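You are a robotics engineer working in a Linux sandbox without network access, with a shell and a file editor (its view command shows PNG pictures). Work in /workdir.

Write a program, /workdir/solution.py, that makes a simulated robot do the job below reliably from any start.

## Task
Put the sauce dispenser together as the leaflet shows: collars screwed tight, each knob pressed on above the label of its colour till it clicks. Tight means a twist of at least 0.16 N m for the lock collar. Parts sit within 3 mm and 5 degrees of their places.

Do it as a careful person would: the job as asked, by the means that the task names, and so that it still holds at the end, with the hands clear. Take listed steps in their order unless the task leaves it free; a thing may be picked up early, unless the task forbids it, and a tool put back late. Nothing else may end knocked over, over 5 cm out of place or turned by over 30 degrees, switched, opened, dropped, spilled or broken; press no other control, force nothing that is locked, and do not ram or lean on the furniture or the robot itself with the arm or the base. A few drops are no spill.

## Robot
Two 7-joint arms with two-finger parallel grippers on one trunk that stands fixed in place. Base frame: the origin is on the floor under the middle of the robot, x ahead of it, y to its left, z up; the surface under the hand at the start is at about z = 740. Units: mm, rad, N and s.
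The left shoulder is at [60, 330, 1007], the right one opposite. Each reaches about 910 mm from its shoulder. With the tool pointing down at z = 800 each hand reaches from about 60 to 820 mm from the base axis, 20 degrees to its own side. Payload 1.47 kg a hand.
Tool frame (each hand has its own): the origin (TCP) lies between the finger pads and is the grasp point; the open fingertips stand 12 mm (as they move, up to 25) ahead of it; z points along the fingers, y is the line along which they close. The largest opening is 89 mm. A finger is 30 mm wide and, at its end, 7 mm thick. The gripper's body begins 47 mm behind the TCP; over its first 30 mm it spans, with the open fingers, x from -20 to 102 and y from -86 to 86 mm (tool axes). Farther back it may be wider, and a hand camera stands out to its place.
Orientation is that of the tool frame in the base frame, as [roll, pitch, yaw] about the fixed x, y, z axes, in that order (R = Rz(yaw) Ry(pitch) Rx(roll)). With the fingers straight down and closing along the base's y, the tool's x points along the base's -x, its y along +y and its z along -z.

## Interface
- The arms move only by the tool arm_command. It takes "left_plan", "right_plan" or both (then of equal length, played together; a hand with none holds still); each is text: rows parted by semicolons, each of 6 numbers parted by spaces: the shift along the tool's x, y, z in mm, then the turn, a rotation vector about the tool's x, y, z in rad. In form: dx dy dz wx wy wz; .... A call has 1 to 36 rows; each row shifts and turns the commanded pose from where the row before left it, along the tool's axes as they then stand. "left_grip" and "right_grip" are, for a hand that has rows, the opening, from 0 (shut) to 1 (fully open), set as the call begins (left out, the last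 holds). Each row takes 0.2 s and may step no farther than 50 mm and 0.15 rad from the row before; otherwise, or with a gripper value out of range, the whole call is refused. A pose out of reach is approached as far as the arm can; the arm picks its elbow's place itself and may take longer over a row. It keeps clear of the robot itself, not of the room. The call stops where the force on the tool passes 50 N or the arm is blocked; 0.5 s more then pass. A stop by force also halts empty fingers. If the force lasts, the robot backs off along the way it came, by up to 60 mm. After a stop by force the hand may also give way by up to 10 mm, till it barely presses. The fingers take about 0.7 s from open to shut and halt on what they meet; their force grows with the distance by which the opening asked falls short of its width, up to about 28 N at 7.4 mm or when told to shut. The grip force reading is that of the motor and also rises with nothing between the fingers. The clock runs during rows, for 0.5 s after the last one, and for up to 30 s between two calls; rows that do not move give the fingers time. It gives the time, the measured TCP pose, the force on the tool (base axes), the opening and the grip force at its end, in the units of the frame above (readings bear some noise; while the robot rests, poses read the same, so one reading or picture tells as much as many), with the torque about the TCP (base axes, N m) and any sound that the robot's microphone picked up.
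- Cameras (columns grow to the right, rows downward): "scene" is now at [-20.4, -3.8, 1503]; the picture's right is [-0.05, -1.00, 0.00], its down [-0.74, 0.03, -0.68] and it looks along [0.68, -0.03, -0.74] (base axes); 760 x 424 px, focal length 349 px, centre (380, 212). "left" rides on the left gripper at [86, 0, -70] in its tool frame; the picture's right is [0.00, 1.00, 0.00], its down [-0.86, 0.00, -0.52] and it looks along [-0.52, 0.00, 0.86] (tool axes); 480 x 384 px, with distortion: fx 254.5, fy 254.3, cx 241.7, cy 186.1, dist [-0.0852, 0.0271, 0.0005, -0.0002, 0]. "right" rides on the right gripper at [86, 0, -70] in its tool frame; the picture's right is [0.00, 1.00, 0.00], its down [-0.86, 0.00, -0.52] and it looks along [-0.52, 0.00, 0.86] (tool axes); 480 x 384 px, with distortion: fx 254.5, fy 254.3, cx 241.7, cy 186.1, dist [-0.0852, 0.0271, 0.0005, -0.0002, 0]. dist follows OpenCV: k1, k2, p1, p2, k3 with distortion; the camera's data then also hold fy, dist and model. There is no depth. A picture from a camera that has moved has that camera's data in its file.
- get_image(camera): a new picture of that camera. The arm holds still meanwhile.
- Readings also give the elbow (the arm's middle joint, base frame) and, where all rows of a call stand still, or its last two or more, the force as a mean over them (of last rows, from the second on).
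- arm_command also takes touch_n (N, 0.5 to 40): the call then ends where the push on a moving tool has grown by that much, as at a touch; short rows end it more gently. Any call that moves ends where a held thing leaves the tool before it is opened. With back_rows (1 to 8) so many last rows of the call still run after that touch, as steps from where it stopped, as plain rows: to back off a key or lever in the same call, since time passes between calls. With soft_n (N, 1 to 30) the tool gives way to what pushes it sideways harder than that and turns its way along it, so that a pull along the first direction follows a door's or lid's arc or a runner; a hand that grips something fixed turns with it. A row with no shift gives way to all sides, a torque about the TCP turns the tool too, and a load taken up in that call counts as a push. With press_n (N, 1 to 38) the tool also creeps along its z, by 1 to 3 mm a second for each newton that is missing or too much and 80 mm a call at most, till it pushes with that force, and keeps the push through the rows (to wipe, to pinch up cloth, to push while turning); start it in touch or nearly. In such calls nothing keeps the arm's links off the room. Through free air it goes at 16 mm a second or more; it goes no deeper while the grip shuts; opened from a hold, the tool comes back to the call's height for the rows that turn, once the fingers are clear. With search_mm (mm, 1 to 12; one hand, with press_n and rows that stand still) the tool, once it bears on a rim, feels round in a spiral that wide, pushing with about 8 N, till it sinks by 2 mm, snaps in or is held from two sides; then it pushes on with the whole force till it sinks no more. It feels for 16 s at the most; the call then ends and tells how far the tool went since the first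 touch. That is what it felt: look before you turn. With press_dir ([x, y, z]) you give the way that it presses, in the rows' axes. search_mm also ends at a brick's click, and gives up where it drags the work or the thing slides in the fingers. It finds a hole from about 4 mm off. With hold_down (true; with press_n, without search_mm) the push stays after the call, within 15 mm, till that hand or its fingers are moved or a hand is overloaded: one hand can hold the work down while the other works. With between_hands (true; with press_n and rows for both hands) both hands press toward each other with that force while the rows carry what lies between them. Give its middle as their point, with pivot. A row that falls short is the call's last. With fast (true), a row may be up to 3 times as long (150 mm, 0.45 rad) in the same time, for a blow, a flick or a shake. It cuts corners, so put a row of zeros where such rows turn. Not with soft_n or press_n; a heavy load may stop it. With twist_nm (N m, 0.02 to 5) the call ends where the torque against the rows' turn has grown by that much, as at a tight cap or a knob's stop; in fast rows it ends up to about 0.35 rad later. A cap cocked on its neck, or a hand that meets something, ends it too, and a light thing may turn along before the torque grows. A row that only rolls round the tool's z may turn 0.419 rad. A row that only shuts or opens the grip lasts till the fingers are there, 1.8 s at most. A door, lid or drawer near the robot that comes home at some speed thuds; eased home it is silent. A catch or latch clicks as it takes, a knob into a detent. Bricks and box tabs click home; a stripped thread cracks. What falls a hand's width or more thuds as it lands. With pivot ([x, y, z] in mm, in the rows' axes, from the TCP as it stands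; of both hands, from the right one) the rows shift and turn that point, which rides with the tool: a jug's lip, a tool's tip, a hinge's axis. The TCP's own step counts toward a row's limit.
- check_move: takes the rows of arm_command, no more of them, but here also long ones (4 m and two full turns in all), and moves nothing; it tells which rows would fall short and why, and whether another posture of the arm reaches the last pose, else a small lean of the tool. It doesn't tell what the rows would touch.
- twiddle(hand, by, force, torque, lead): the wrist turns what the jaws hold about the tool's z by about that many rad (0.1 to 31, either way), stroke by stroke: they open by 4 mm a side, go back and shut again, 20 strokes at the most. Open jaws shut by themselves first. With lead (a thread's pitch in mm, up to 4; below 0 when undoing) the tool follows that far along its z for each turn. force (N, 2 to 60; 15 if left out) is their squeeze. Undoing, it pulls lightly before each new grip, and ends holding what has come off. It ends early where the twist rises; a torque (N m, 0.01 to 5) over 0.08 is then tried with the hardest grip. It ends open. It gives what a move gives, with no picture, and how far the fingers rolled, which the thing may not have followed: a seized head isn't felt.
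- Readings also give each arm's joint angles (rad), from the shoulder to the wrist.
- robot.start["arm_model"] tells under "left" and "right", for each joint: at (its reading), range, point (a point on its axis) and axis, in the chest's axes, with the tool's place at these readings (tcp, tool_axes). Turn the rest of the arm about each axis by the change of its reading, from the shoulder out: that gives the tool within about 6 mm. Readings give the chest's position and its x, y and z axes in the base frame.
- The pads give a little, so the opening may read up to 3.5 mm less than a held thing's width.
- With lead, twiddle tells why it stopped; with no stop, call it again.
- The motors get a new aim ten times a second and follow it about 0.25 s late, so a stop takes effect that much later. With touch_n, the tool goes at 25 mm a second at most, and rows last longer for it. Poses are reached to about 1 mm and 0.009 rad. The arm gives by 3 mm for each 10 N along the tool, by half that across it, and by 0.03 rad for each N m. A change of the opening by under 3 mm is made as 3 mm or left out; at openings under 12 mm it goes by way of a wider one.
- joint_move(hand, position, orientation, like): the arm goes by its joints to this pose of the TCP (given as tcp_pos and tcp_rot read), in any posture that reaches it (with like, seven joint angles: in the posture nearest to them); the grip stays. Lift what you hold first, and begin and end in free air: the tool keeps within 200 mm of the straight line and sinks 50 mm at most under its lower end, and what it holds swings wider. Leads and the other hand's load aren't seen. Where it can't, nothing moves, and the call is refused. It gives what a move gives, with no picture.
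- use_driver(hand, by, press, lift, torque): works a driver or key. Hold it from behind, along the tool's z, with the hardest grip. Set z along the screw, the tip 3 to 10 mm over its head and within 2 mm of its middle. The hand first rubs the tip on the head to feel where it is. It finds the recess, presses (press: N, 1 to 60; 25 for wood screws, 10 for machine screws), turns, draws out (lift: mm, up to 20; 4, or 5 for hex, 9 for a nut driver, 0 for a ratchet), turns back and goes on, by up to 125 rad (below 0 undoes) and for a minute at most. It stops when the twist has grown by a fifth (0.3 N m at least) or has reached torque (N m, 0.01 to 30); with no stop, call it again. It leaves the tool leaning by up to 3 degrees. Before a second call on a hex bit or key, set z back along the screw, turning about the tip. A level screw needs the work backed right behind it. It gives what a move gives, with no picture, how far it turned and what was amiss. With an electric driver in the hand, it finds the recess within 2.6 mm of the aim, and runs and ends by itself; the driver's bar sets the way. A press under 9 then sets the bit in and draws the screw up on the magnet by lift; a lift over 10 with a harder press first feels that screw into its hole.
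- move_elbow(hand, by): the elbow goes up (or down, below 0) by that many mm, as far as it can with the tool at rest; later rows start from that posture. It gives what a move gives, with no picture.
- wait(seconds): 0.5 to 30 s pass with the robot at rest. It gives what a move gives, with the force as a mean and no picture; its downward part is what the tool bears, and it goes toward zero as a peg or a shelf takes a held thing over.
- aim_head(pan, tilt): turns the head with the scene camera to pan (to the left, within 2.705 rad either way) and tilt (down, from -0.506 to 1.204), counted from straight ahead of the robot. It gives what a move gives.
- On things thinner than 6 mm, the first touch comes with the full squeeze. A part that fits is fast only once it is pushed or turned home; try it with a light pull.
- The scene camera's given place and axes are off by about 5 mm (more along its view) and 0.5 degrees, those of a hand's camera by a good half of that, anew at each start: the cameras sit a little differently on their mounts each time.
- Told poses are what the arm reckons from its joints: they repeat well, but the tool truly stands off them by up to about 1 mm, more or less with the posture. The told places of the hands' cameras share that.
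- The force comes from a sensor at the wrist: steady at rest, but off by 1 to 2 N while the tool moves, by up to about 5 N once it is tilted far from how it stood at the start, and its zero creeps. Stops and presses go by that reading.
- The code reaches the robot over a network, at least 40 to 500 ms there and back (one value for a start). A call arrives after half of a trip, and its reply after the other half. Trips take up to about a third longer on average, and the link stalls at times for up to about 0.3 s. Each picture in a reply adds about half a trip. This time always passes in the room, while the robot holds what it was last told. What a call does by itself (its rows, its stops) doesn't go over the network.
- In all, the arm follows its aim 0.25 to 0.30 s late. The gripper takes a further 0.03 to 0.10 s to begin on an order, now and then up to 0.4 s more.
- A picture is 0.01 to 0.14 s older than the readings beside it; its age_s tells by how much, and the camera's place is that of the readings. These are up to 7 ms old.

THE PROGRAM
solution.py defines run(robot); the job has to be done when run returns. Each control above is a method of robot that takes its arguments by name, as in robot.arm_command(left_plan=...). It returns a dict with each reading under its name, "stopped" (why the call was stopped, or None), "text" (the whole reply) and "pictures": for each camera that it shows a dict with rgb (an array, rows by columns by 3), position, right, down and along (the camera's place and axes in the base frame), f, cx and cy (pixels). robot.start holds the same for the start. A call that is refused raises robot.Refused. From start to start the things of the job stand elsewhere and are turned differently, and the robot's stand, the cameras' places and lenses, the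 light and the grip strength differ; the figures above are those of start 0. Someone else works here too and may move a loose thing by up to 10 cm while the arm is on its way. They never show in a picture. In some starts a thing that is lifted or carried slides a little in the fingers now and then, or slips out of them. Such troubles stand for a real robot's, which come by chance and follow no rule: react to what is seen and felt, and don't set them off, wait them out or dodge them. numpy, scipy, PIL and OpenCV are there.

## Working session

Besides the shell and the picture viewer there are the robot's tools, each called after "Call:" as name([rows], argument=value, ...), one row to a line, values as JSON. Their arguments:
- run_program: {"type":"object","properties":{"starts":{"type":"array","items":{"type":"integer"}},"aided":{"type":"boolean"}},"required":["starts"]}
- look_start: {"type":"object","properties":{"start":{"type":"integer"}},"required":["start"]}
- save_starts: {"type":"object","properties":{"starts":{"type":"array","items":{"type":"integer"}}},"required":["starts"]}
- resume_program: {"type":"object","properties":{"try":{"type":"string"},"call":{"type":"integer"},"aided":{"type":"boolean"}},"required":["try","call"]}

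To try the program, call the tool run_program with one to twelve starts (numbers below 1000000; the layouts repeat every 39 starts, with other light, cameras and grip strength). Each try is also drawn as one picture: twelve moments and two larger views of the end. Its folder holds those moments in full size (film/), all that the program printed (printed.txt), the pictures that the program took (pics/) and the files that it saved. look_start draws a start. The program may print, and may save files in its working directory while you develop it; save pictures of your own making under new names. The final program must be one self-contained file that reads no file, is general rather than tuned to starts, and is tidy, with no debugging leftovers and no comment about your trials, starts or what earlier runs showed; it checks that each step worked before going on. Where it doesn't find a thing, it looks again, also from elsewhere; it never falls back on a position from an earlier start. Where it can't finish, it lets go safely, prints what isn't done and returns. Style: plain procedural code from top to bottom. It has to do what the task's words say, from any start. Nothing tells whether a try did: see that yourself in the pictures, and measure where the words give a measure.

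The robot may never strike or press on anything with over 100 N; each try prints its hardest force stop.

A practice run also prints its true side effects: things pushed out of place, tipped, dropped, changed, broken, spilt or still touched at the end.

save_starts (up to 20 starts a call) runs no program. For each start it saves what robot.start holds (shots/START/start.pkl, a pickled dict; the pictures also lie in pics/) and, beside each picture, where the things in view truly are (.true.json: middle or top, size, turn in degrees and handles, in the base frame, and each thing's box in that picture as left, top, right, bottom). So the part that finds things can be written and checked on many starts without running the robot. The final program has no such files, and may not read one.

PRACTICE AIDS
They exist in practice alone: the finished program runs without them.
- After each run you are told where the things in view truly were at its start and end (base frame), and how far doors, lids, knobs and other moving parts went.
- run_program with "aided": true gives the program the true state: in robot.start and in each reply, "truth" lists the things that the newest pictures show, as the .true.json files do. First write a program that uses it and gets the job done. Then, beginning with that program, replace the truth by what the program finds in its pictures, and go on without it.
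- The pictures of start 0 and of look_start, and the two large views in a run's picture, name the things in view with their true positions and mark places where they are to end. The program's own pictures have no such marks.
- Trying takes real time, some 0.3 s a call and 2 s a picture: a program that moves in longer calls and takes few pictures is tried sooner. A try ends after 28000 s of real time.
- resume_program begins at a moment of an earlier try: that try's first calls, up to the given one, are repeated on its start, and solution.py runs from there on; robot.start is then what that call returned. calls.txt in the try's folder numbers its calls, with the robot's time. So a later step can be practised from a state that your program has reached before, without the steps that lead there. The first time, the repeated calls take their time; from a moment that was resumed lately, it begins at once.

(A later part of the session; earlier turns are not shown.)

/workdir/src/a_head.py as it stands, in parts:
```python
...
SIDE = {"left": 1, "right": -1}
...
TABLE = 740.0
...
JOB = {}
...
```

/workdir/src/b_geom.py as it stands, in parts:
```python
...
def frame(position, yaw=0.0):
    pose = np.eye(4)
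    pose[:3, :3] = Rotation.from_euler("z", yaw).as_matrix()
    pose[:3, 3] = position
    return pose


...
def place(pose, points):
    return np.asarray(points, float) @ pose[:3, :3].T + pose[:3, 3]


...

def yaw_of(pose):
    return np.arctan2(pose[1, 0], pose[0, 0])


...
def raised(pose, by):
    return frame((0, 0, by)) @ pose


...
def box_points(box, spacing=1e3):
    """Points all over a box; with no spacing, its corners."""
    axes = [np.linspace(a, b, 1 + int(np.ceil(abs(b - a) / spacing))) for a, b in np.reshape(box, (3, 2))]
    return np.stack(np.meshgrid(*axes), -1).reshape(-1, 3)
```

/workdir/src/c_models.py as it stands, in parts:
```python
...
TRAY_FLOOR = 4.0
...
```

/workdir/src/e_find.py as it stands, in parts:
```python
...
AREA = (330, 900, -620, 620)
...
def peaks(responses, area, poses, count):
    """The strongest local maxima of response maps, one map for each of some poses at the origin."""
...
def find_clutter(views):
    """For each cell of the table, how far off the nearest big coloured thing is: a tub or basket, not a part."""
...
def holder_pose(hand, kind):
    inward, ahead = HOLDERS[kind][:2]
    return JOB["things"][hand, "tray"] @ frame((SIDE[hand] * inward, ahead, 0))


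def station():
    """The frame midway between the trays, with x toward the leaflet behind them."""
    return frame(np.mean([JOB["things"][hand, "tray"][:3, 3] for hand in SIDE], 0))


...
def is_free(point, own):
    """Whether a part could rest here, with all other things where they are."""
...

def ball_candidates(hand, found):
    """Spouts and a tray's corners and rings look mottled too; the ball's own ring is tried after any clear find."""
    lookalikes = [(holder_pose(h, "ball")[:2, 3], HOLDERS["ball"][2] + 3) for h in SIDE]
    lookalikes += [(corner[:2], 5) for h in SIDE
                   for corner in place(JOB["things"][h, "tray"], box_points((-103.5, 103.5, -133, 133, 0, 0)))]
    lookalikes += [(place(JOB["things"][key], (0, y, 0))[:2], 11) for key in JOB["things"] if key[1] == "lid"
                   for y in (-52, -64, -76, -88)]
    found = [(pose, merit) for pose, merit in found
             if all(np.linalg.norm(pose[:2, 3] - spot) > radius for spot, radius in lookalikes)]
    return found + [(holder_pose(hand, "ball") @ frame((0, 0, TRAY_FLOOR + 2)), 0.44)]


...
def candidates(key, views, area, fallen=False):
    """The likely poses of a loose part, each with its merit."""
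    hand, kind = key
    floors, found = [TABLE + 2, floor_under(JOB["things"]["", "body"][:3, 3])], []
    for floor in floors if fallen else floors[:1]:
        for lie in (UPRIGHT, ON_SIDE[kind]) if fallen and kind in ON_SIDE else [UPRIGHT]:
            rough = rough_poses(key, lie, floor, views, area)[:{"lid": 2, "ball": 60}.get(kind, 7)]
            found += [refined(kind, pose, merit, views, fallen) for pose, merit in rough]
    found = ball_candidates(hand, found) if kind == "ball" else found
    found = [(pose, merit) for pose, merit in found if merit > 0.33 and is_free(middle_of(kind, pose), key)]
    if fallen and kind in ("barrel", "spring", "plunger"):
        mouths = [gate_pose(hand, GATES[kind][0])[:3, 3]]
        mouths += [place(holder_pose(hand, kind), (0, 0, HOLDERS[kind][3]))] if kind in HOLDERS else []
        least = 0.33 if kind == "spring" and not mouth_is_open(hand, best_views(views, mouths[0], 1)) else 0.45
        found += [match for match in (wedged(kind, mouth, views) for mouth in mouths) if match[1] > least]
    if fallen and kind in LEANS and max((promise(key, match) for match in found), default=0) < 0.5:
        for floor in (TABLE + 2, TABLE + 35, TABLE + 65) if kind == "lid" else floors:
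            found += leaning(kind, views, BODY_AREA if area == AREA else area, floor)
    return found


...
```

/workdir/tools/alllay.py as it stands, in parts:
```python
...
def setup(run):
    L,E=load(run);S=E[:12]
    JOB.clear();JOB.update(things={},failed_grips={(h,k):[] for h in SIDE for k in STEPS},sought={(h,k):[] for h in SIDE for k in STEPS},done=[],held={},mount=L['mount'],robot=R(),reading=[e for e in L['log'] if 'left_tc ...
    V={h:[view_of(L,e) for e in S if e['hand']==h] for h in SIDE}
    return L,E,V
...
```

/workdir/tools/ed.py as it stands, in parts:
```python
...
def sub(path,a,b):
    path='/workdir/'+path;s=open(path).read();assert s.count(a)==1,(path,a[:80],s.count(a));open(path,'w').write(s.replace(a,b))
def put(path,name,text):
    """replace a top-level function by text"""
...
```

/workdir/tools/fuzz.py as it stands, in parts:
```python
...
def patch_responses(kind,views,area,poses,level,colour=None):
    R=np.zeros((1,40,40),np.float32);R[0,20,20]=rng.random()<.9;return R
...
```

```bash
cd /workdir; cat tools/lg.py tools/alllay.py tools/cover.py tools/ed.py tools/build.sh tools/devtail.py tools/drops.py; ls; ls runs | tail -20
```

```text
exec(open('/workdir/tools/dev.py').read())
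import os
def load(run):
    d='/workdir/runs/'+run
    L=pickle.load(open(d+'/log.pkl','rb'));pics=sorted(f for f in glob.glob(d+'/pics/*.png') if not os.path.basename(f).startswith('000_'))
    E=[e for e in L['log'] if e['call']=='get_image']
    for e,f in zip(E,pics[-len(E):]): e['file']=f
    return L,E
def view_of(L,e,mount=None):
    p=dict(e['pic']);p['rgb']=cv2.imread(e['file'])[:,:,::-1].copy()
    v=make_view(p,e['tool'],e['width'],L['mount'][e['hand']] if mount is None else mount)
    return v
def truths(e,kind):
    return [t for t in e['reply'].get('truth') or [] if KIND.get(t['name'])==kind]
def nearest_truth(e,kind,p):
    T=truths(e,kind);return min(T,key=lambda t:np.linalg.norm(np.array(t['centre'][:2])-p[:2])) if T else None
def calls(run,a,b,hand):
    L,E=load(run)
    for e in L['log']:
        if a<=e['n']<=b and hand+'_tcp_pos' in e['reply']:
            r=e['reply'];A=e['args'];pl=A.get(hand+'_plan','');rows=[list(map(float,x.split())) for x in pl.split(';')] if pl else []
            print(e['n'],'%.1f'%r['t'],len(rows),np.sum(rows,0) if rows else e['call'],{k:round(v,2) if isinstance(v,float) else v for k,v in A.items() if 'plan' not in k},np.array(r[hand+'_tcp_pos']),'%.3f'%r[hand+'_tcp_rot'][2],'F',np.array(r[hand+'_wrist_force']),'T%.2f'%r[hand+'_torque'][2],'w',r[hand+'_width'],(r.get('stopped') or '')[:30],r.get('heard') or '')
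exec(open('/workdir/tools/lg.py').read())
import os,sys
def layouts():
    seen={}
    for d in sorted(glob.glob('/workdir/runs/0*_start*')):
        if os.path.exists(d+'/log.pkl') and int(os.path.basename(d)[:3])>=16: seen[int(d.split('start')[1])%39]=os.path.basename(d)
    return [seen[s] for s in sorted(seen)]
class R:
    class Refused(Exception): pass
    def check_move(s,**k): return {'text':'every row is in reach'}
def make_way(h): pass
def setup(run):
    L,E=load(run);S=E[:12]
    JOB.clear();JOB.update(things={},failed_grips={(h,k):[] for h in SIDE for k in STEPS},sought={(h,k):[] for h in SIDE for k in STEPS},done=[],held={},mount=L['mount'],robot=R(),reading=[e for e in L['log'] if 'left_tcp_pos' in e['reply']][7]['reply'])
    V={h:[view_of(L,e) for e in S if e['hand']==h] for h in SIDE}
    return L,E,V
if __name__=='__main__':
  for run in layouts()[int(sys.argv[1])::2]:
    L,E,V=setup(run);ok=find_everything(V);out=[]
    for t in {t['name']:t for e in E[::-1] for t in e['reply'].get('truth') or [] if 'basket' in t['name']}.values():
        B=frame(t['centre'],np.radians(t.get('yaw',0)));h=np.array(t['size'])/2-4
        P=place(B,box_points((-h[0],h[0],-h[1],h[1],0,0),8));P=P[(P[:,0]<800)&(abs(P[:,1])<560)]
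        if len(P): out.append('%s miss %.0f'%(t['name'][:4],clutter_gap(P).max()))
    TT=[x for x in map(true_pose,{(t['name'],tuple(t['centre'])):t for e in E[:12] for t in e['reply'].get('truth') or []}.values()) if x[0]]
    for k in STEPS:
        for h in SIDE:
            if (h,k) not in JOB['things']: out.append('MISSING %s %s'%(h,k));continue
            if TT and min(np.linalg.norm((JOB['things'][h,k]-q)[:2,3]) for kk,q in TT if kk==k)>6: out.append('WRONG %s %s'%(h,k))
            JOB['well']={'left':-60,'right':60}
            g=plan_grasp(h,(h,k));g=g and g[1:];p=JOB['things'].pop((h,k))
            if g is None: out.append('NONE %s %s'%(h,k));continue
            P=place(g[0],hand_points(g[1]));c=clearance(P,[])
            if c<8: out.append('%s %s gap %.0f lean %.2f'%(h[0],k,c,pose_numbers(h,g[0])[4]))
    print(run,ok,out,flush=True)
"""how many fallen parts can be gripped: real cases and random ones"""
exec(open('/workdir/tools/alllay.py').read().split("if __name__")[0])
import time
def scene(run,pick):
    L,E,V=setup(run);JOB['clutter']=find_clutter(V['left']+V['right']);JOB['well']={'left':-60,'right':60}
    e=pick(E);JOB['things']=dict(e['things']);JOB['done']=[(h,'lid') for h in SIDE];return L,E,e
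def tryit(key):
    for h in (key[0],OTHER[key[0]]):
        g=plan_grasp(h,key)
        if g is not None: return h,g[1:]+g[:1]
    return None,None
def real():
  for s,key in ((64,('right','barrel')),(65,('left','barrel')),(68,('left','barrel')),(66,('left','plunger'))):
    scene('026_start%d'%s,lambda E:[e for e in E if e['stage'] and e['stage'][-1][0]=='measure_from_above' and e['n']<=484][-1])
    t=time.time();h,g=tryit(key)
    print(s,h,g and (pose_numbers(h,g[0]),g[1],g[2],'gap %.1f'%gap_to(obstacles(skip=[key]),place(g[0],hand_points(g[1])))),'%.0fs'%(time.time()-t),flush=True)
def random_cases(kind,runs,n,seed=0):
    rng=np.random.default_rng(seed)
    for run in runs:
      for hand in SIDE:
        key=hand,kind
        L,E,V=setup(run);CL=find_clutter(V['left']+V['right'])
        S=[e for e in E if key in e['things'] and e['stage'] and e['stage'][0]==('install',hand,kind)]
        if not S: continue
        JOB.update(clutter=CL,well={'left':-60,'right':60},things=dict(S[0]['things']),done=[(h,'lid') for h in SIDE])
        a=JOB['things'].pop(key)[:3,3];k=0
        for _ in range(300):
            c=a+np.r_[rng.normal(size=2)*55,0];f=floor_under(c)
            if f>TABLE+10: continue
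            pose=frame(c*(1,1,0))@resting(kind,ON_SIDE[kind],f,rng.uniform(-3.14,3.14)) if kind in ON_SIDE else frame((c[0],c[1],f))
            Q=box_points((-24,24,-24,24,0,110),3);P=place(pose,Q[distance_to(hull_of(kind),Q)<0.3])
            if min(gap_to([o for o in obstacles() if o[0] is not HULLS['tray']],P),clutter_gaps(P).min())<=0: continue
            pose=raised(pose,max(0,-gap_to([o for o in obstacles() if o[0] is HULLS['tray']],P))*2)
            JOB['things'][key]=pose;yield run,key,pose
            JOB['things'].pop(key,None);k+=1
            if k==n: break
if __name__=='__main__':
    if sys.argv[1]=='real': real()
    else:
        for kind in sys.argv[1:]:
            res=[];t=time.time()
            for run,key,pose in random_cases(kind,layouts()[::3],2):
                h,g=tryit(key);res.append(h is not None)
                if h is None: print('  none',run,key,middle_of(kind,pose),'body gap %.0f'%gap_to([(HULLS['body'],JOB['things']['','body'])],place(pose,part_points(kind))),'dist %.0f'%np.linalg.norm((middle_of(kind,pose)-shoulder(key[0]))[:2]),flush=True)
            print(kind,sum(res),len(res),'%.0fs'%(time.time()-t),flush=True)
import re
def sub(path,a,b):
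    path='/workdir/'+path;s=open(path).read();assert s.count(a)==1,(path,a[:80],s.count(a));open(path,'w').write(s.replace(a,b))
def put(path,name,text):
    """replace a top-level function by text"""
    path='/workdir/'+path;s=open(path).read()
    m=re.search(r'^def %s\(.*?(?=^\S|\Z)'%name,s,re.S|re.M) if 0 else None
    i=s.index('def %s('%name) if s.startswith('def %s('%name) else s.index('\ndef %s('%name)+1
    m=re.search(r'\n\n\n(?=\S)|\n*\Z',s[i:]);j=i+m.start()
    text=text.strip('\n')
    s=s[:i]+text+s[j:] if text else s[:i]+s[j:].lstrip('\n')
    open(path,'w').write(s.rstrip('\n')+'\n')
A,B,C,D,E,F,G=['src/'+n+'.py' for n in('a_head','b_geom','c_models','d_see','e_find','f_move','g_task')]
#!/bin/sh
cd /workdir; cat src/*.py > solution.py
[ "$1" = final ] || cat tools/devtail.py $2 >> solution.py
python3 -m py_compile solution.py && wc -l solution.py


# ======== development logging (not part of the final program)
import pickle as _pk, traceback as _tb, time as _tm
_LOG=[];_LINES=[];_TRUTH=[None]
_KIND={'sauce dispenser':'body','spout lid':'lid','pump barrel':'barrel','valve ball':'ball','pump spring':'spring','pump plunger':'plunger','lock collar':'collar','red pump knob':'knob','yellow pump knob':'knob'}
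def _say(*a):
    _LINES.append('%6.1f #%d '%(JOB['reading']['t'],_N[0])+' '.join(str(x) for x in a))
_N=[0]
def _r(v,n=1): return np.round(np.asarray(v,float),n).tolist()
class _Robot:
    def __init__(s,r): s.r=r;s.start=r.start;s.Refused=r.Refused
    def __getattr__(s,name):
        def f(**kw):
            out=getattr(s.r,name)(**kw);_N[0]+=1
            e={'n':_N[0],'call':name,'args':kw,'reply':{k:v for k,v in out.items() if k not in('pictures','text')}}
            if name=='get_image':
                h=kw['camera'];e['pic']={k:v for k,v in out['pictures'][h].items() if k!='rgb'};e['tool']=tool_of(h);e['width']=reading(h,'width');e['hand']=h;e['stage']=list(_STAGE)
                e['held']=dict(JOB['held'][h]) if h in JOB['held'] else None;e['things']=dict(JOB['things']);_TRUTH[0]=out.get('truth')
            if name=='check_move' and 'every row' not in out['text']: _say('CHECK',out['text'][:200])
            if out.get('stopped') and 'as much as was asked' not in out['stopped']: _say('STOP',out['stopped'][:160])
            if out.get('heard'): _say('HEARD',out['heard'])
            if 'search_mm' in kw: _say('SPIRAL',out['text'][:300])
            _LOG.append(e);return out
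        return f
_STAGE=[]
def _err(kind,pose):
    best=None
    for t in _TRUTH[0] or []:
        if _KIND.get(t['name'])==kind:
            y=np.radians(t.get('yaw',0));c=np.array(t['centre'],float)
            mine=place(pose,{'lid':(0,-14,32.5),'body':(0,0,44)}.get(kind,(0,0,PARTS.get(kind,{}).get('height',0)/2)))
            d=mine-c
            if best is None or np.linalg.norm(d)<best[0]: best=(np.linalg.norm(d),'err %s yaw %.1f tilt %.1f/%s'%(_r(d),np.degrees(wrap(yaw_of(pose)-y,np.pi/2 if kind=='barrel' else 2*np.pi)) if kind in('lid','body','barrel') else 0,np.degrees(np.arccos(np.clip(pose[2,2],-1,1))),t.get('tilt')))
    return best[1] if best else ''
def _wrap(name,after=None):
    f=globals()[name]
    def g(*a,**k):
        _STAGE.append((name,)+tuple(x for x in a if isinstance(x,str)))
        try: out=f(*a,**k)
        except Trouble as t:
            if not hasattr(t,'said'): t.said=1;_say('TROUBLE in',_STAGE[-1],t)
            raise
        finally: _STAGE.pop()
        if after: after(out,*a)
        return out
    globals()[name]=g
def _h(h): return 'F %s T %s w %s'%(_r(reading(h,'wrist_force')),_r(reading(h,'torque'),2),reading(h,'width'))
_Q=[0]
_fit0=fit
def fit(*a,**k):
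    pose,q=_fit0(*a,**k);_Q[0]=q
    return pose,q
_wrap('plan_grasp',lambda o,h,k:_say('GRASP',h,k,*([_r(pose_numbers(h,o[1]),2),'tw %.2f open %.0f cost %.0f'%(twist_of(h,o[1]),o[2],o[0])] if o else ['none'])))
_wrap('feel_down',lambda o,h,*a:_say('  feel','touched' if o else 'free','foot %s'%_r(held_pose(h)[:3,3]) if h in JOB['held'] else 'z %.1f'%tool_of(h)[2,3],_h(h)))
_wrap('plan_slide',lambda o:_say('SLIDE',o))
_wrap('plan_set_down',lambda o,h:_say('SETDOWN',h,_r(pose_numbers(h,o[0]),2),o[1]))
_wrap('measure_loose',lambda o,k,p,v:_say('  loose',k,'q %.2f'%_Q[0],*([_r(middle_of(k,o)),_err(k,o)] if o is not None else ['none'])))
_wrap('measure_held',lambda o,h,v,s:_say('  held',JOB['held'][h]['kind'],'q %.2f'%_Q[0],_err(JOB['held'][h]['kind'],held_pose(h))))
_wrap('measure_seated',lambda o,h,k,*a:_say('  seated',k,'q %.2f'%o[1],_r(o[0][:3,3]),_err(k,o[0])) if _STAGE[-1][0] not in('bore_contrast','seen_at_well') else _SQ.append(o[1]))
_SQ=[]
def _seen(o,h,k,v):
    if k not in('ball','spring'): _say('  seen',k,len(v),'q %.2f'%max(_SQ),*([_r(o[:3,3]),_err(k,o)] if o is not None else ['none']))
    _SQ.clear()
_wrap('seen_at_well',_seen)
_wrap('measure_body',lambda o,h:_say('  body q %.2f'%_Q[0],_err('body',JOB['things']['','body'])))
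_wrap('bore_contrast',lambda o,h,k,v:_say('  bore',k,'%.3f'%o))
_wrap('screw_collar',lambda o,h:_say('  screwed %.2f'%JOB['turned']))
_wrap('tighten',lambda o,h:_say('  tighten',o,_h(h)))
_wrap('check_seat',lambda o,h,k:_say('  check_seat',h,k,o))
_wrap('search_for',lambda o,k:_say('SEARCHED',k,o,*([_r(middle_of(k[1],JOB['things'][k])),_err(k[1],JOB['things'][k])] if o else [])))
_wrap('inspect',lambda o,k,s,v:_say('  inspect',k,_r(s),o is not None))
_wrap('find_everything',lambda o,v:_say('FOUND',o,'missing',[(h,k) for h in SIDE for k in STEPS if (h,k) not in JOB['things']]))
_wrap('take_posture',lambda o,h,*a:_say('POSTURE',h,bool(o),_r(reading(h,'joint angles'),2)) if _N[0]>3 else 0)
_wrap('install',lambda o,h,k:_say('DONE' if o else 'FAILED',h,k))
for _n in ('measure_target','pick_up','insert','press_knob','look_into_well','look_at_well','make_fast','find_labels','slide_body','let_go','set_down','pass_gate','approach','measure_from_above'): _wrap(_n)
_run0=run
def run(robot):
    t0=_tm.time()
    try: _run0(_Robot(robot))
    except Exception: _LINES.append(_tb.format_exc());print("CRASH",_tb.format_exc().splitlines()[-1])
    finally:
        open('log.txt','w').write('\n'.join(_LINES));_pk.dump({'log':_LOG,'mount':JOB['mount']},open('log.pkl','wb'))
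        print('done %d of 14, %d calls, sim %.0f s, real %.0f s'%(len(JOB['done']),_N[0],JOB['reading']['t'],_tm.time()-t0))

# ---- dev only: open the gripper on the way to test the recovery
_DROPS={}
_approach1=approach
def approach(hand,kind):
    if not _DROPS:
        _DROPS['rng']=rng=np.random.default_rng(int(abs(JOB['robot'].start['left_tcp_pos'][0])*10+abs(JOB['robot'].start['right_tcp_pos'][1])*1000))
        for k in rng.choice(STEPS,3,replace=False,p=np.array([1.5,1.5,1,1,1.3,1,1])/8.3): _DROPS[str(rng.choice(list(SIDE))),str(k)]=1.15*rng.uniform()**1.4
        _say('PLANNED',{k:round(v,2) for k,v in _DROPS.items() if k!='rng'})
    share=_DROPS.pop((hand,kind),None)
    if share is not None:
        gate=GATES[kind][0];make_way(hand)
        rows=rows_through(hand,stops_to(hand,tool_over(hand,gate,plan_insertion(hand,kind),35 if gate[0]=='plunger' else 24)),36)
        n=max(1,int(min(share,1)*len(rows)));play(hand,rows[:n])
        _say('DROP',hand,kind,'%.2f'%share,_r(held_pose(hand)[:3,3]))
        command('arm_command',**{hand+'_plan':'0 0 0 0 0 0',hand+'_grip':(PARTS[kind]['width']+14)/88.9})
        command('wait',seconds=0.5)
        raise Trouble("the %s slipped out of the fingers" % part_leaves(hand)[1])
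    return _approach1(hand,kind)
__pycache__
pics
runs
shots
solution.py
src
start0
tools
028_start115
028_start116
028_start80
028_start84
028_start87
028_start90
028_start92
028_start97
029_start117
029_start118
029_start119
029_start120
029_start121
029_start122
029_start123
029_start124
029_start125
029_start126
029_start127
029_start128
```

```bash
cd /workdir; cat > /tmp/ball1.py <<'E'
import sys;sys.argv=['x',sys.argv[1]]
exec(open('tools/alllay.py').read().split("if __name__")[0])
runs=[os.path.basename(d) for d in sorted(glob.glob('runs/02[5-9]_start*')) if os.path.exists(d+'/log.pkl')]
out=[]
for run in runs[int(sys.argv[1])::2]:
    L,E,V=setup(run)
    S=[e for e in E[12:] if ('left','ball') in e['things'] or ('right','ball') in e['things']]
    if not S: continue
    JOB['clutter']=find_clutter(V['left']+V['right']);JOB['colour']={'left':'red','right':'yellow'}
    JOB['things']=dict(S[0]['things'])
    for h in SIDE: JOB['things'].pop((h,'ball'),None)
    TT=[x for x in map(true_pose,{(t['name'],tuple(t['centre'])):t for e in E[:12] for t in e['reply'].get('truth') or []}.values()) if x[0]=='ball']
    if not TT: continue
    for h,side in SIDE.items():
        area = AREA[:2] + tuple(sorted((station()[1, 3] - 20 * side, AREA[3] * side)))
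        poses=[frame((0,0,TABLE+2))]
        R_=patch_responses('ball',V[h],area,poses,TABLE+10)
        f=peaks(R_,area,poses,60)
        def at(p,r):
            c=[(m,np.linalg.norm(q[:2,3]-p[:2])) for q,m in f if np.linalg.norm(q[:2,3]-p[:2])<r]
            return max(c) if c else (0,0)
        b=min([q[:3,3] for _,q in TT],key=lambda p:-p[1]*side)
        ring_=holder_pose(h,'ball')[:3,3];inring=np.linalg.norm((b-ring_)[:2])<5
        cs=place(JOB["things"][h, "tray"], box_points((-103.5, 103.5, -133, 133, 0, 0)))
        cs=np.unique(np.round(cs,1),axis=0)
        dc=min(np.linalg.norm((c-b)[:2]) for c in cs)
        oth=[m for q,m in f if np.linalg.norm((q[:3,3]-b)[:2])>10 and np.linalg.norm((q[:3,3]-ring_)[:2])>11 and min(np.linalg.norm((c[:2]-q[:2,3])) for c in cs)>5 and is_free(q[:3,3],(h,'ball'))]
        print(run,int(run.split('start')[1])%39,h,'inring' if inring else 'loose ','ball %.2f'%at(b,8)[0],'ring %.2f'%at(ring_,11)[0],'dc %.0f'%dc,'corners',['%.2f'%at(c,5)[0] for c in cs],'other %.2f'%max(oth,default=0),flush=True)
E
(python3 /tmp/ball1.py 0 > /tmp/b0.txt 2>&1 &); python3 /tmp/ball1.py 1 > /tmp/b1.txt 2>&1; sleep 5; cat /tmp/b0.txt /tmp/b1.txt | sort -k4,4 -k2,2n | cut -c5- | tr -d "[]',"
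```

```text
start115 37 right inring ball 0.53 ring 0.53 dc 79 corners 0.32 0.28 0.22 0.40 other 0.25
start117 0 left loose  ball 0.52 ring 0.44 dc 102 corners 0.00 0.27 0.26 0.32 other 0.27
start117 0 right loose  ball 0.48 ring 0.41 dc 95 corners 0.24 0.28 0.41 0.21 other 0.27
start1 1 left loose  ball 0.51 ring 0.43 dc 83 corners 0.33 0.28 0.31 0.27 other 0.25
start1 1 right loose  ball 0.48 ring 0.43 dc 92 corners 0.30 0.30 0.37 0.43 other 0.28
start118 1 left loose  ball 0.56 ring 0.50 dc 83 corners 0.40 0.39 0.31 0.28 other 0.28
start118 1 right loose  ball 0.37 ring 0.30 dc 95 corners 0.20 0.19 0.00 0.24 other 0.31
start2 2 left loose  ball 0.44 ring 0.26 dc 93 corners 0.24 0.21 0.24 0.16 other 0.23
start2 2 right loose  ball 0.37 ring 0.20 dc 29 corners 0.21 0.20 0.21 0.30 other 0.26
start80 2 left loose  ball 0.49 ring 0.30 dc 94 corners 0.30 0.38 0.26 0.31 other 0.32
start80 2 right loose  ball 0.48 ring 0.20 dc 28 corners 0.23 0.20 0.23 0.00 other 0.27
start119 2 left loose  ball 0.50 ring 0.29 dc 94 corners 0.29 0.31 0.26 0.28 other 0.25
start119 2 right loose  ball 0.50 ring 0.27 dc 28 corners 0.28 0.26 0.23 0.34 other 0.29
start3 3 left loose  ball 0.55 ring 0.43 dc 86 corners 0.33 0.30 0.28 0.31 other 0.35
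start3 3 right loose  ball 0.52 ring 0.44 dc 34 corners 0.27 0.23 0.23 0.40 other 0.27
start120 3 left loose  ball 0.49 ring 0.36 dc 86 corners 0.27 0.20 0.27 0.18 other 0.32
start120 3 right loose  ball 0.51 ring 0.39 dc 34 corners 0.26 0.19 0.21 0.31 other 0.25
start4 4 left loose  ball 0.53 ring 0.47 dc 92 corners 0.29 0.38 0.27 0.32 other 0.34
start4 4 right loose  ball 0.50 ring 0.28 dc 63 corners 0.25 0.30 0.35 0.32 other 0.34
start121 4 left loose  ball 0.55 ring 0.44 dc 95 corners 0.27 0.31 0.31 0.36 other 0.34
start121 4 right loose  ball 0.56 ring 0.31 dc 65 corners 0.25 0.21 0.35 0.34 other 0.26
start5 5 left loose  ball 0.47 ring 0.40 dc 66 corners 0.30 0.25 0.26 0.32 other 0.29
start5 5 right loose  ball 0.53 ring 0.45 dc 94 corners 0.30 0.34 0.26 0.45 other 0.30
start122 5 left loose  ball 0.43 ring 0.37 dc 66 corners 0.21 0.00 0.00 0.31 other 0.30
start122 5 right loose  ball 0.53 ring 0.39 dc 95 corners 0.26 0.22 0.18 0.29 other 0.22
start84 6 left loose  ball 0.50 ring 0.45 dc 88 corners 0.34 0.36 0.29 0.34 other 0.28
start84 6 right loose  ball 0.61 ring 0.52 dc 101 corners 0.00 0.34 0.41 0.35 other 0.28
start123 6 left loose  ball 0.51 ring 0.42 dc 87 corners 0.28 0.31 0.28 0.33 other 0.27
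start123 6 right loose  ball 0.42 ring 0.38 dc 101 corners 0.00 0.20 0.29 0.23 other 0.23
start7 7 left loose  ball 0.63 ring 0.47 dc 31 corners 0.33 0.37 0.26 0.30 other 0.28
start7 7 right loose  ball 0.54 ring 0.25 dc 54 corners 0.28 0.31 0.34 0.35 other 0.25
start124 7 left loose  ball 0.57 ring 0.39 dc 30 corners 0.26 0.26 0.21 0.22 other 0.22
start124 7 right loose  ball 0.50 ring 0.18 dc 56 corners 0.24 0.24 0.21 0.28 other 0.17
start125 8 left loose  ball 0.53 ring 0.34 dc 52 corners 0.20 0.26 0.12 0.25 other 0.23
start125 8 right loose  ball 0.50 ring 0.34 dc 74 corners 0.31 0.23 0.41 0.43 other 0.40
start87 9 left loose  ball 0.60 ring 0.42 dc 65 corners 0.19 0.35 0.27 0.30 other 0.31
start87 9 right loose  ball 0.52 ring 0.47 dc 67 corners 0.31 0.35 0.39 0.38 other 0.39
start126 9 left loose  ball 0.56 ring 0.40 dc 65 corners 0.21 0.36 0.24 0.27 other 0.28
start126 9 right loose  ball 0.48 ring 0.49 dc 67 corners 0.30 0.34 0.35 0.36 other 0.38
start127 10 left loose  ball 0.47 ring 0.38 dc 6 corners 0.47 0.00 0.00 0.00 other 0.27
start127 10 right loose  ball 0.55 ring 0.35 dc 95 corners 0.24 0.25 0.20 0.32 other 0.18
start11 11 left loose  ball 0.68 ring 0.47 dc 41 corners 0.25 0.25 0.29 0.31 other 0.31
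start11 11 right loose  ball 0.60 ring 0.46 dc 72 corners 0.24 0.27 0.37 0.45 other 0.34
start128 11 left loose  ball 0.68 ring 0.47 dc 41 corners 0.28 0.28 0.30 0.32 other 0.31
start128 11 right loose  ball 0.54 ring 0.45 dc 73 corners 0.18 0.25 0.35 0.38 other 0.32
start90 12 left loose  ball 0.43 ring 0.40 dc 100 corners 0.22 0.26 0.21 0.25 other 0.22
start90 12 right loose  ball 0.50 ring 0.47 dc 80 corners 0.24 0.29 0.40 0.33 other 0.25
start92 14 left loose  ball 0.37 ring 0.30 dc 82 corners 0.22 0.17 0.20 0.18 other 0.23
start92 14 right loose  ball 0.61 ring 0.50 dc 61 corners 0.35 0.34 0.37 0.38 other 0.25
start15 15 left loose  ball 0.56 ring 0.48 dc 94 corners 0.00 0.33 0.30 0.32 other 0.30
start15 15 right loose  ball 0.54 ring 0.45 dc 106 corners 0.30 0.28 0.26 0.40 other 0.18
start55 16 left loose  ball 0.66 ring 0.37 dc 95 corners 0.43 0.36 0.29 0.27 other 0.35
start55 16 right loose  ball 0.53 ring 0.39 dc 104 corners 0.29 0.25 0.19 0.29 other 0.22
start55 16 left loose  ball 0.65 ring 0.34 dc 95 corners 0.42 0.36 0.29 0.25 other 0.35
start55 16 right loose  ball 0.57 ring 0.38 dc 104 corners 0.28 0.25 0.19 0.28 other 0.22
start18 18 left loose  ball 0.50 ring 0.39 dc 107 corners 0.14 0.28 0.30 0.14 other 0.30
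start18 18 right loose  ball 0.61 ring 0.48 dc 96 corners 0.30 0.33 0.45 0.17 other 0.33
start97 19 left loose  ball 0.53 ring 0.48 dc 85 corners 0.27 0.33 0.33 0.31 other 0.30
start97 19 right loose  ball 0.51 ring 0.43 dc 98 corners 0.30 0.30 0.00 0.40 other 0.33
start59 20 left loose  ball 0.55 ring 0.47 dc 34 corners 0.21 0.32 0.32 0.36 other 0.33
start59 20 right loose  ball 0.61 ring 0.39 dc 101 corners 0.28 0.28 0.41 0.41 other 0.31
start59 20 left loose  ball 0.54 ring 0.48 dc 34 corners 0.20 0.32 0.34 0.38 other 0.35
start59 20 right loose  ball 0.60 ring 0.39 dc 101 corners 0.26 0.29 0.42 0.39 other 0.29
start60 21 left loose  ball 0.57 ring 0.38 dc 89 corners 0.33 0.33 0.27 0.00 other 0.32
start60 21 right loose  ball 0.35 ring 0.30 dc 94 corners 0.24 0.21 0.26 0.26 other 0.22
start61 22 left loose  ball 0.63 ring 0.47 dc 57 corners 0.37 0.32 0.39 0.29 other 0.25
start61 22 right loose  ball 0.53 ring 0.44 dc 85 corners 0.23 0.22 0.30 0.35 other 0.34
start61 22 left loose  ball 0.62 ring 0.47 dc 56 corners 0.31 0.39 0.30 0.39 other 0.24
start61 22 right loose  ball 0.51 ring 0.43 dc 84 corners 0.23 0.25 0.30 0.34 other 0.34
start62 23 left loose  ball 0.56 ring 0.47 dc 98 corners 0.34 0.36 0.26 0.34 other 0.27
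start62 23 right loose  ball 0.41 ring 0.42 dc 57 corners 0.24 0.26 0.36 0.33 other 0.29
start62 23 left loose  ball 0.58 ring 0.48 dc 98 corners 0.34 0.34 0.25 0.36 other 0.27
start62 23 right loose  ball 0.41 ring 0.42 dc 57 corners 0.23 0.25 0.33 0.33 other 0.29
start101 23 left loose  ball 0.59 ring 0.49 dc 98 corners 0.40 0.37 0.32 0.25 other 0.24
start101 23 right loose  ball 0.43 ring 0.47 dc 56 corners 0.28 0.33 0.36 0.35 other 0.27
start24 24 left loose  ball 0.61 ring 0.50 dc 102 corners 0.41 0.26 0.35 0.24 other 0.31
start24 24 right loose  ball 0.50 ring 0.42 dc 98 corners 0.21 0.20 0.26 0.32 other 0.26
start64 25 left loose  ball 0.49 ring 0.39 dc 93 corners 0.24 0.39 0.21 0.29 other 0.25
start64 25 right loose  ball 0.54 ring 0.35 dc 131 corners 0.40 0.24 0.34 0.33 other 0.30
start64 25 left loose  ball 0.49 ring 0.39 dc 93 corners 0.24 0.39 0.20 0.31 other 0.23
start64 25 right loose  ball 0.55 ring 0.35 dc 130 corners 0.24 0.40 0.32 0.33 other 0.30
start65 26 left loose  ball 0.53 ring 0.37 dc 95 corners 0.30 0.22 0.00 0.22 other 0.32
start65 26 right loose  ball 0.57 ring 0.41 dc 102 corners 0.32 0.24 0.37 0.25 other 0.32
start65 26 left loose  ball 0.50 ring 0.36 dc 95 corners 0.28 0.21 0.14 0.19 other 0.30
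start65 26 right loose  ball 0.56 ring 0.37 dc 103 corners 0.28 0.34 0.26 0.39 other 0.34
start66 27 left loose  ball 0.63 ring 0.51 dc 20 corners 0.22 0.26 0.36 0.30 other 0.32
start66 27 right loose  ball 0.61 ring 0.43 dc 100 corners 0.27 0.30 0.36 0.31 other 0.30
start66 27 left loose  ball 0.61 ring 0.50 dc 20 corners 0.21 0.27 0.36 0.30 other 0.31
start66 27 right loose  ball 0.61 ring 0.44 dc 100 corners 0.28 0.30 0.37 0.31 other 0.31
start67 28 left loose  ball 0.58 ring 0.38 dc 65 corners 0.26 0.18 0.32 0.00 other 0.22
start67 28 right loose  ball 0.55 ring 0.45 dc 53 corners 0.23 0.24 0.20 0.41 other 0.28
start68 29 left loose  ball 0.49 ring 0.34 dc 95 corners 0.19 0.24 0.17 0.00 other 0.25
start68 29 right loose  ball 0.62 ring 0.39 dc 91 corners 0.32 0.33 0.45 0.31 other 0.26
start68 29 left loose  ball 0.47 ring 0.32 dc 95 corners 0.21 0.24 0.15 0.00 other 0.26
start68 29 right loose  ball 0.61 ring 0.41 dc 91 corners 0.31 0.36 0.39 0.30 other 0.25
start107 29 left loose  ball 0.55 ring 0.45 dc 94 corners 0.27 0.35 0.26 0.00 other 0.31
start107 29 right loose  ball 0.50 ring 0.36 dc 90 corners 0.28 0.29 0.41 0.25 other 0.23
start69 30 left loose  ball 0.46 ring 0.45 dc 122 corners 0.31 0.31 0.31 0.31 other 0.40
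start69 30 right loose  ball 0.51 ring 0.40 dc 74 corners 0.22 0.22 0.23 0.32 other 0.18
start70 31 left loose  ball 0.54 ring 0.42 dc 87 corners 0.32 0.35 0.00 0.32 other 0.36
start70 31 right loose  ball 0.47 ring 0.32 dc 110 corners 0.27 0.22 0.38 0.25 other 0.25
start71 32 left loose  ball 0.44 ring 0.37 dc 58 corners 0.22 0.21 0.00 0.25 other 0.20
start71 32 right loose  ball 0.42 ring 0.24 dc 82 corners 0.21 0.20 0.18 0.27 other 0.17
start72 33 left loose  ball 0.62 ring 0.46 dc 74 corners 0.21 0.28 0.27 0.31 other 0.19
start72 33 right loose  ball 0.44 ring 0.39 dc 107 corners 0.20 0.21 0.25 0.32 other 0.30
start111 33 left loose  ball 0.72 ring 0.53 dc 72 corners 0.29 0.44 0.33 0.37 other 0.23
start111 33 right loose  ball 0.47 ring 0.46 dc 107 corners 0.31 0.25 0.29 0.38 other 0.36
start74 35 left loose  ball 0.50 ring 0.49 dc 19 corners 0.31 0.25 0.18 0.35 other 0.29
start74 35 right loose  ball 0.55 ring 0.42 dc 36 corners 0.30 0.33 0.38 0.37 other 0.37
start75 36 left loose  ball 0.58 ring 0.47 dc 81 corners 0.00 0.32 0.29 0.34 other 0.17
start75 36 right loose  ball 0.53 ring 0.48 dc 64 corners 0.27 0.16 0.42 0.37 other 0.20
start114 36 left loose  ball 0.46 ring 0.34 dc 80 corners 0.21 0.00 0.25 0.22 other 0.16
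start114 36 right loose  ball 0.33 ring 0.32 dc 64 corners 0.13 0.00 0.27 0.22 other 0.16
start115 37 left loose  ball 0.50 ring 0.39 dc 75 corners 0.24 0.27 0.28 0.28 other 0.24
start116 38 left loose  ball 0.58 ring 0.48 dc 76 corners 0.33 0.37 0.29 0.30 other 0.33
start116 38 right loose  ball 0.50 ring 0.49 dc 21 corners 0.30 0.00 0.33 0.38 other 0.24
```

```bash
cd /workdir; cat > /tmp/e.py <<'E'
exec(open('tools/ed.py').read())
put(E,'ball_candidates','''
def ball_candidates(found):
    """Spouts look mottled too. So do a tray's rings and corners, which are tried only after any clear find."""
    spouts = [place(pose, (0, y, 0)) for key, pose in JOB["things"].items() if key[1] == "lid"
              for y in (-52, -64, -76, -88)]
    corners = np.vstack([place(JOB["things"][hand, "tray"], box_points((-103.5, 103.5, -133, 133, 0, 0)))
                         for hand in SIDE])
    rings = [raised(holder_pose(hand, "ball"), TRAY_FLOOR + 2) for hand in SIDE]
    ranked = []
    for pose, merit in found:
        in_ring = [seat for seat in rings if level_distance(seat[:3, 3], pose[:3, 3]) < 11]
        if in_ring or level_distance(corners, pose[:3, 3]).min() < 5:
            ranked.append(((in_ring or [pose])[0], 0.32 + 0.2 * merit))
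        elif all(level_distance(spout, pose[:3, 3]) > 11 for spout in spouts):
            ranked.append((pose, merit))
    return ranked
''')
sub(E,'ball_candidates(hand, found) if','ball_candidates(found) if')
sub(B,'''def yaw_of(pose):''','''def level_distance(a, b):
    """How far points lie apart as seen from above."""
    return np.linalg.norm(np.asarray(a)[..., :2] - np.asarray(b)[..., :2], axis=-1)


def yaw_of(pose):''')
E
python3 /tmp/e.py; tools/build.sh final; cat tools/dev.py | head -30; grep -n "lid" runs/029_start118/log.txt | head -40
```

```text
2007 solution.py
"""loads the src modules into one namespace, as the final file would"""
import glob,pickle,numpy as np
def build(skip=()):
    return ''.join(open(f).read() for f in sorted(glob.glob('/workdir/src/*.py')) if not any(s in f for s in skip))
exec(compile(build(),'solution','exec'))
np.set_printoptions(precision=2,suppress=True,linewidth=170)
SURVEYS=[0,6,23,19,1,4,10,15,18,21,24,25,29,33,37,38]
def survey_data(s):
    return pickle.load(open(glob.glob(f'/workdir/runs/01[23]_start{s}/survey.pkl')[0],'rb'))
def truth_of(D):
    th={}
    for d in D:
        for t in d['truth'] or []: th[(t['name'],tuple(t['centre']))]=t
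    return list(th.values())
KIND={'sauce dispenser':'body','spout lid':'lid','pump barrel':'barrel','valve ball':'ball','pump spring':'spring','pump plunger':'plunger','lock collar':'collar','red pump knob':'knob','yellow pump knob':'knob','first pump tray':'tray','second pump tray':'tray'}
def true_pose(t):
    k=KIND.get(t['name']);yaw=np.radians(t.get('yaw',0));c=np.array(t['centre'],float);c[2]=t.get('foot_top_z',[0])[0]
    if k=='lid': c[:2]+=14*np.array([-np.sin(yaw),np.cos(yaw)])
    return k,frame(c,yaw)
import cv2
def nominal():
    a=np.radians(31.14);N=np.eye(4);N[:3,:3]=np.array([[0,1,0],[-np.cos(a),0,-np.sin(a)],[-np.sin(a),0,np.cos(a)]]).T;N[:3,3]=[86,0,-70];return N
def told(p):
    T=np.eye(4);T[:3,:3]=Rotation.from_matrix(np.array([p['right'],p['down'],p['along']]).T).as_matrix();T[:3,3]=p['position'];return T
def overlay(view,items,scale=3,box=None,gamma=0.8,mask=False,pad=12):
    """items: (shape,pose[,others])"""
    px=[]
    for it in items:
        P,_=outline(it[0],it[1],view,*it[2:]);px.append(project(view,P) if len(P) else np.zeros((0,2)))
    im=(255*(view['rgb']/255)**gamma).astype(np.uint8)[:,:,::-1].copy()
3:  57.3 #26 GRASP left ('left', 'lid') [622.46, 270.83, 795.32, -0.02, -0.0, 0.0] tw 0.09 open 29 cost 0
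4:  62.1 #29   loose lid q 0.79 [681.5, 270.6, 776.5] err [0.5, 0.8, -0.5] yaw -0.0 tilt 0.0/0
6:  71.2 #33 PLANNED {('right', 'knob'): 0.1, ('right', 'plunger'): 0.25, ('right', 'lid'): 0.91}
7:  76.2 #36   held lid q 0.76 err [-1.1, -0.7, 0.9] yaw -0.1 tilt 0.6/0
8:  78.9 #39   held lid q 0.78 err [-1.0, -0.9, -0.6] yaw 0.3 tilt 0.1/0
12:  93.8 #48   seen lid 1 q 0.85 [578.5, 5.1, 820.0] err [-0.1, -0.6, -1.6] yaw 0.4 tilt 0.2/0
13:  98.0 #51   seen lid 2 q 0.81 [578.4, 5.0, 820.2] err [-0.1, -0.8, -1.3] yaw 0.4 tilt 0.0/0
14:  98.0 #51   seated lid q 0.80 [578.5, 4.9, 820.3] err [-0.1, -1.0, -1.2] yaw 0.4 tilt 0.1/0
15:  98.0 #51   check_seat left lid True
16:  98.0 #51 DONE left lid
18: 107.6 #57 GRASP right ('right', 'lid') [616.27, -327.47, 794.62, -0.0, 0.0, -0.0] tw -0.00 open 29 cost 0
19: 112.4 #60   loose lid q 0.83 [676.4, -327.9, 776.5] err [1.4, 0.1, -0.5] yaw -0.1 tilt 0.0/0
21: 126.5 #65 DROP right lid 0.91 [484.7, -64.8, 921.6]
22: 129.2 #67 TROUBLE in ('insert', 'right', 'lid') the lid slipped out of the fingers
23: 137.4 #72   seen lid 1 q 0.49 [480.6, -64.5, 829.9] err [1.1, -5.1, 4.9] yaw 0.5 tilt 2.1/3
24: 140.2 #75   seen lid 2 q 0.44 [483.4, -64.2, 823.2] err [4.0, -5.2, -1.6] yaw -0.4 tilt 2.8/3
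25: 140.2 #75   seated lid q 0.34 [483.2, -65.1, 820.6] err [2.7, -5.0, -4.9] yaw 0.9 tilt 0.1/3
26: 140.2 #75   check_seat right lid True
27: 140.2 #75 DONE right lid
32: 156.9 #86   seated lid q 0.42 [483.2, -64.6, 821.6] err [2.8, -4.4, -3.9] yaw 0.6 tilt 0.2/3
35: 164.8 #92   seated lid q 0.45 [483.3, -64.4, 822.2] err [3.0, -4.3, -3.3] yaw 0.3 tilt 0.4/3
38: 173.4 #99   seated lid q 0.47 [483.4, -64.2, 822.6] err [3.3, -4.1, -2.8] yaw -0.1 tilt 0.6/3
41: 179.6 #104   seated lid q 0.48 [483.4, -64.1, 822.9] err [3.4, -4.2, -2.4] yaw 0.1 tilt 0.9/3
44: 185.9 #109   seated lid q 0.49 [483.3, -64.0, 823.0] err [3.3, -4.2, -2.2] yaw -0.1 tilt 1.1/3
47: 194.4 #116   seated lid q 0.54 [482.3, -62.7, 823.0] err [2.5, -3.0, -2.2] yaw -0.1 tilt 1.4/3
50: 199.9 #120   seated lid q 0.55 [482.2, -62.6, 823.1] err [2.5, -3.0, -2.1] yaw -0.1 tilt 1.6/3
53: 205.4 #124   seated lid q 0.55 [482.3, -62.7, 823.1] err [2.6, -3.2, -2.0] yaw -0.2 tilt 1.7/3
56: 212.8 #130   seated lid q 0.56 [482.2, -62.7, 823.2] err [2.6, -3.2, -1.9] yaw -0.2 tilt 1.9/3
59: 218.1 #134   seated lid q 0.55 [482.2, -62.7, 823.2] err [2.7, -3.3, -1.8] yaw -0.2 tilt 2.0/3
62: 226.9 #141   seated lid q 0.55 [482.2, -62.6, 823.3] err [2.7, -3.3, -1.8] yaw -0.2 tilt 2.1/3
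65: 235.3 #148   seated lid q 0.55 [482.3, -62.6, 823.3] err [2.7, -3.3, -1.7] yaw -0.1 tilt 2.1/3
68: 242.7 #154   seated lid q 0.54 [482.3, -62.6, 823.2] err [2.8, -3.3, -1.8] yaw -0.1 tilt 2.2/3
71: 251.4 #161   seated lid q 0.54 [482.3, -62.6, 823.3] err [2.8, -3.3, -1.7] yaw -0.1 tilt 2.2/3
74: 259.7 #168   seated lid q 0.55 [482.3, -62.7, 823.3] err [2.8, -3.4, -1.7] yaw -0.1 tilt 2.3/3
82: 295.4 #187   seated lid q 0.52 [482.3, -62.7, 823.2] err [2.9, -3.4, -1.7] yaw -0.1 tilt 2.3/3
85: 303.6 #193   seated lid q 0.54 [482.3, -62.7, 823.2] err [2.9, -3.4, -1.8] yaw -0.1 tilt 2.4/3
88: 311.2 #199   seated lid q 0.55 [482.3, -62.7, 823.3] err [2.8, -3.4, -1.7] yaw -0.2 tilt 2.4/3
91: 320.0 #206   seated lid q 0.56 [482.3, -62.7, 823.3] err [2.9, -3.4, -1.6] yaw -0.1 tilt 2.4/3
94: 326.4 #211   seated lid q 0.55 [482.2, -62.7, 823.5] err [2.7, -3.4, -1.5] yaw -0.2 tilt 2.4/3
97: 332.9 #216   seated lid q 0.54 [482.3, -62.7, 823.3] err [2.9, -3.4, -1.6] yaw -0.1 tilt 2.4/3
```

```bash
cd /workdir; grep -n -i "collar" runs/029_start123/log.txt | cut -c1-170 | head -50
```

```text
18: 133.3 #82 PLANNED {('left', 'knob'): 0.49, ('left', 'collar'): 0.03, ('left', 'barrel'): 0.88}
166: 590.3 #385 GRASP right ('right', 'collar') [609.05, -250.06, 769.51, 0.14, 0.0, 0.0] tw 0.00 open 60 cost 0
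167: 595.8 #388   loose collar q 0.59 [609.5, -250.2, 752.4] err [-0.5, -0.2, 0.4] yaw 0.0 tilt 0.0/0
169: 607.3 #395   held collar q 0.22 err [-0.7, 0.2, -0.4] yaw 0.0 tilt 0.3/1
173: 615.3 #401   held collar q 0.50 err [-1.1, -0.6, -0.3] yaw 0.0 tilt 0.4/0
180: 681.3 #435 DONE right collar
181: 686.1 #438 GRASP left ('left', 'collar') [486.79, 247.56, 765.85, -0.19, 0.0, -0.0] tw 0.00 open 60 cost 0
182: 689.4 #441   loose collar q 0.68 [487.2, 247.1, 749.0] err [0.2, 0.1, 1.0] yaw 0.0 tilt 0.0/0
184: 697.0 #446 DROP left collar 0.03 [487.2, 246.4, 787.7]
185: 699.1 #448 TROUBLE in ('insert', 'left', 'collar') the collar slipped out of the fingers
186: 736.0 #473   loose collar q 0.53 [482.7, 291.6, 745.7] err [-2.3, 2.6, -11.3] yaw 0.0 tilt 11.1/151
187: 736.0 #473   inspect ('left', 'collar') [484.2, 288.9, 754.5] True
188: 736.0 #473 SEARCHED ('left', 'collar') True [482.7, 291.6, 745.7] err [-2.3, 2.6, -11.3] yaw 0.0 tilt 11.1/151
189: 737.9 #476   loose collar q 0.51 [482.8, 291.6, 745.7] err [-2.2, 2.6, -11.3] yaw 0.0 tilt 11.1/151
190: 737.9 #477 GRASP left ('left', 'collar') [484.86, 292.92, 767.97, -0.8, -0.1, 0.05] tw -0.72 open 60 cost 26
192: 752.7 #486   held collar q 0.15 err [-2.8, 4.0, -8.9] yaw 0.0 tilt 0.4/157
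196: 760.6 #493   held collar q 0.23 err [-2.8, 4.7, -9.3] yaw 0.0 tilt 0.6/150
210: 896.8 #547 TROUBLE in ('screw_collar', 'left') the collar does not come tight
211: 907.5 #552   seen collar 1 q 0.63 [506.6, 24.8, 867.3] err [0.6, -0.2, 0.8] yaw 0.0 tilt 0.2/180
212: 909.0 #555   seen collar 2 q 0.62 [506.5, 24.9, 867.7] err [0.4, -0.1, 1.2] yaw 0.0 tilt 0.6/180
214: 909.0 #555   check_seat left collar True
215:1052.8 #604 TROUBLE in ('screw_collar', 'left') the collar does not come tight
216:1063.4 #609   seen collar 1 q 0.64 [506.9, 25.0, 867.8] err [0.8, 0.0, 1.3] yaw 0.0 tilt 0.2/180
217:1065.1 #612   seen collar 2 q 0.61 [506.7, 25.1, 867.9] err [0.7, 0.0, 1.4] yaw 0.0 tilt 0.5/180
219:1065.1 #612   check_seat left collar True
220:1208.4 #661 TROUBLE in ('screw_collar', 'left') the collar does not come tight
221:1219.1 #666   seen collar 1 q 0.66 [508.0, 25.7, 866.8] err [-0.0, 0.7, 0.3] yaw 0.0 tilt 0.3/180
222:1220.6 #669   seen collar 2 q 0.64 [507.8, 25.9, 867.6] err [-0.3, 0.9, 1.1] yaw 0.0 tilt 0.3/180
224:1220.6 #669   check_seat left collar True
225:1371.0 #718 TROUBLE in ('screw_collar', 'left') the collar does not come tight
227:1385.4 #724   seen collar 1 q 0.66 [508.1, 24.9, 866.7] err [0.1, -0.1, 0.2] yaw 0.0 tilt 0.3/180
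228:1386.9 #727   seen collar 2 q 0.59 [508.2, 25.2, 867.2] err [0.2, 0.2, 0.7] yaw 0.0 tilt 0.7/180
230:1386.9 #727   check_seat left collar True
231:1530.4 #776 TROUBLE in ('screw_collar', 'left') the collar does not come tight
232:1541.0 #781   seen collar 1 q 0.66 [508.3, 24.5, 868.1] err [0.3, -0.5, 1.6] yaw 0.0 tilt 0.2/180
233:1542.8 #784   seen collar 2 q 0.57 [508.0, 24.7, 868.5] err [-0.1, -0.2, 2.0] yaw 0.0 tilt 0.6/180
234:1542.8 #784   check_seat left collar False
235:1542.8 #785 GRASP left ('left', 'collar') [507.71, 24.92, 896.94, -0.96, -0.01, -0.01] tw -0.36 open 60 cost 6
236:1546.3 #788   loose collar q 0.60 [508.1, 24.1, 876.7] err [0.1, -0.9, 1.7] yaw 0.0 tilt 0.6/180
238:1554.6 #795   held collar q 0.45 err [0.9, -0.2, 0.9] yaw 0.0 tilt 0.2/179
242:1561.3 #799   held collar q 0.52 err [0.4, -0.1, 0.6] yaw 0.0 tilt 0.2/180
256:1716.8 #854 TROUBLE in ('screw_collar', 'left') the collar does not come tight
257:1716.8 #854 FAILED left collar
```

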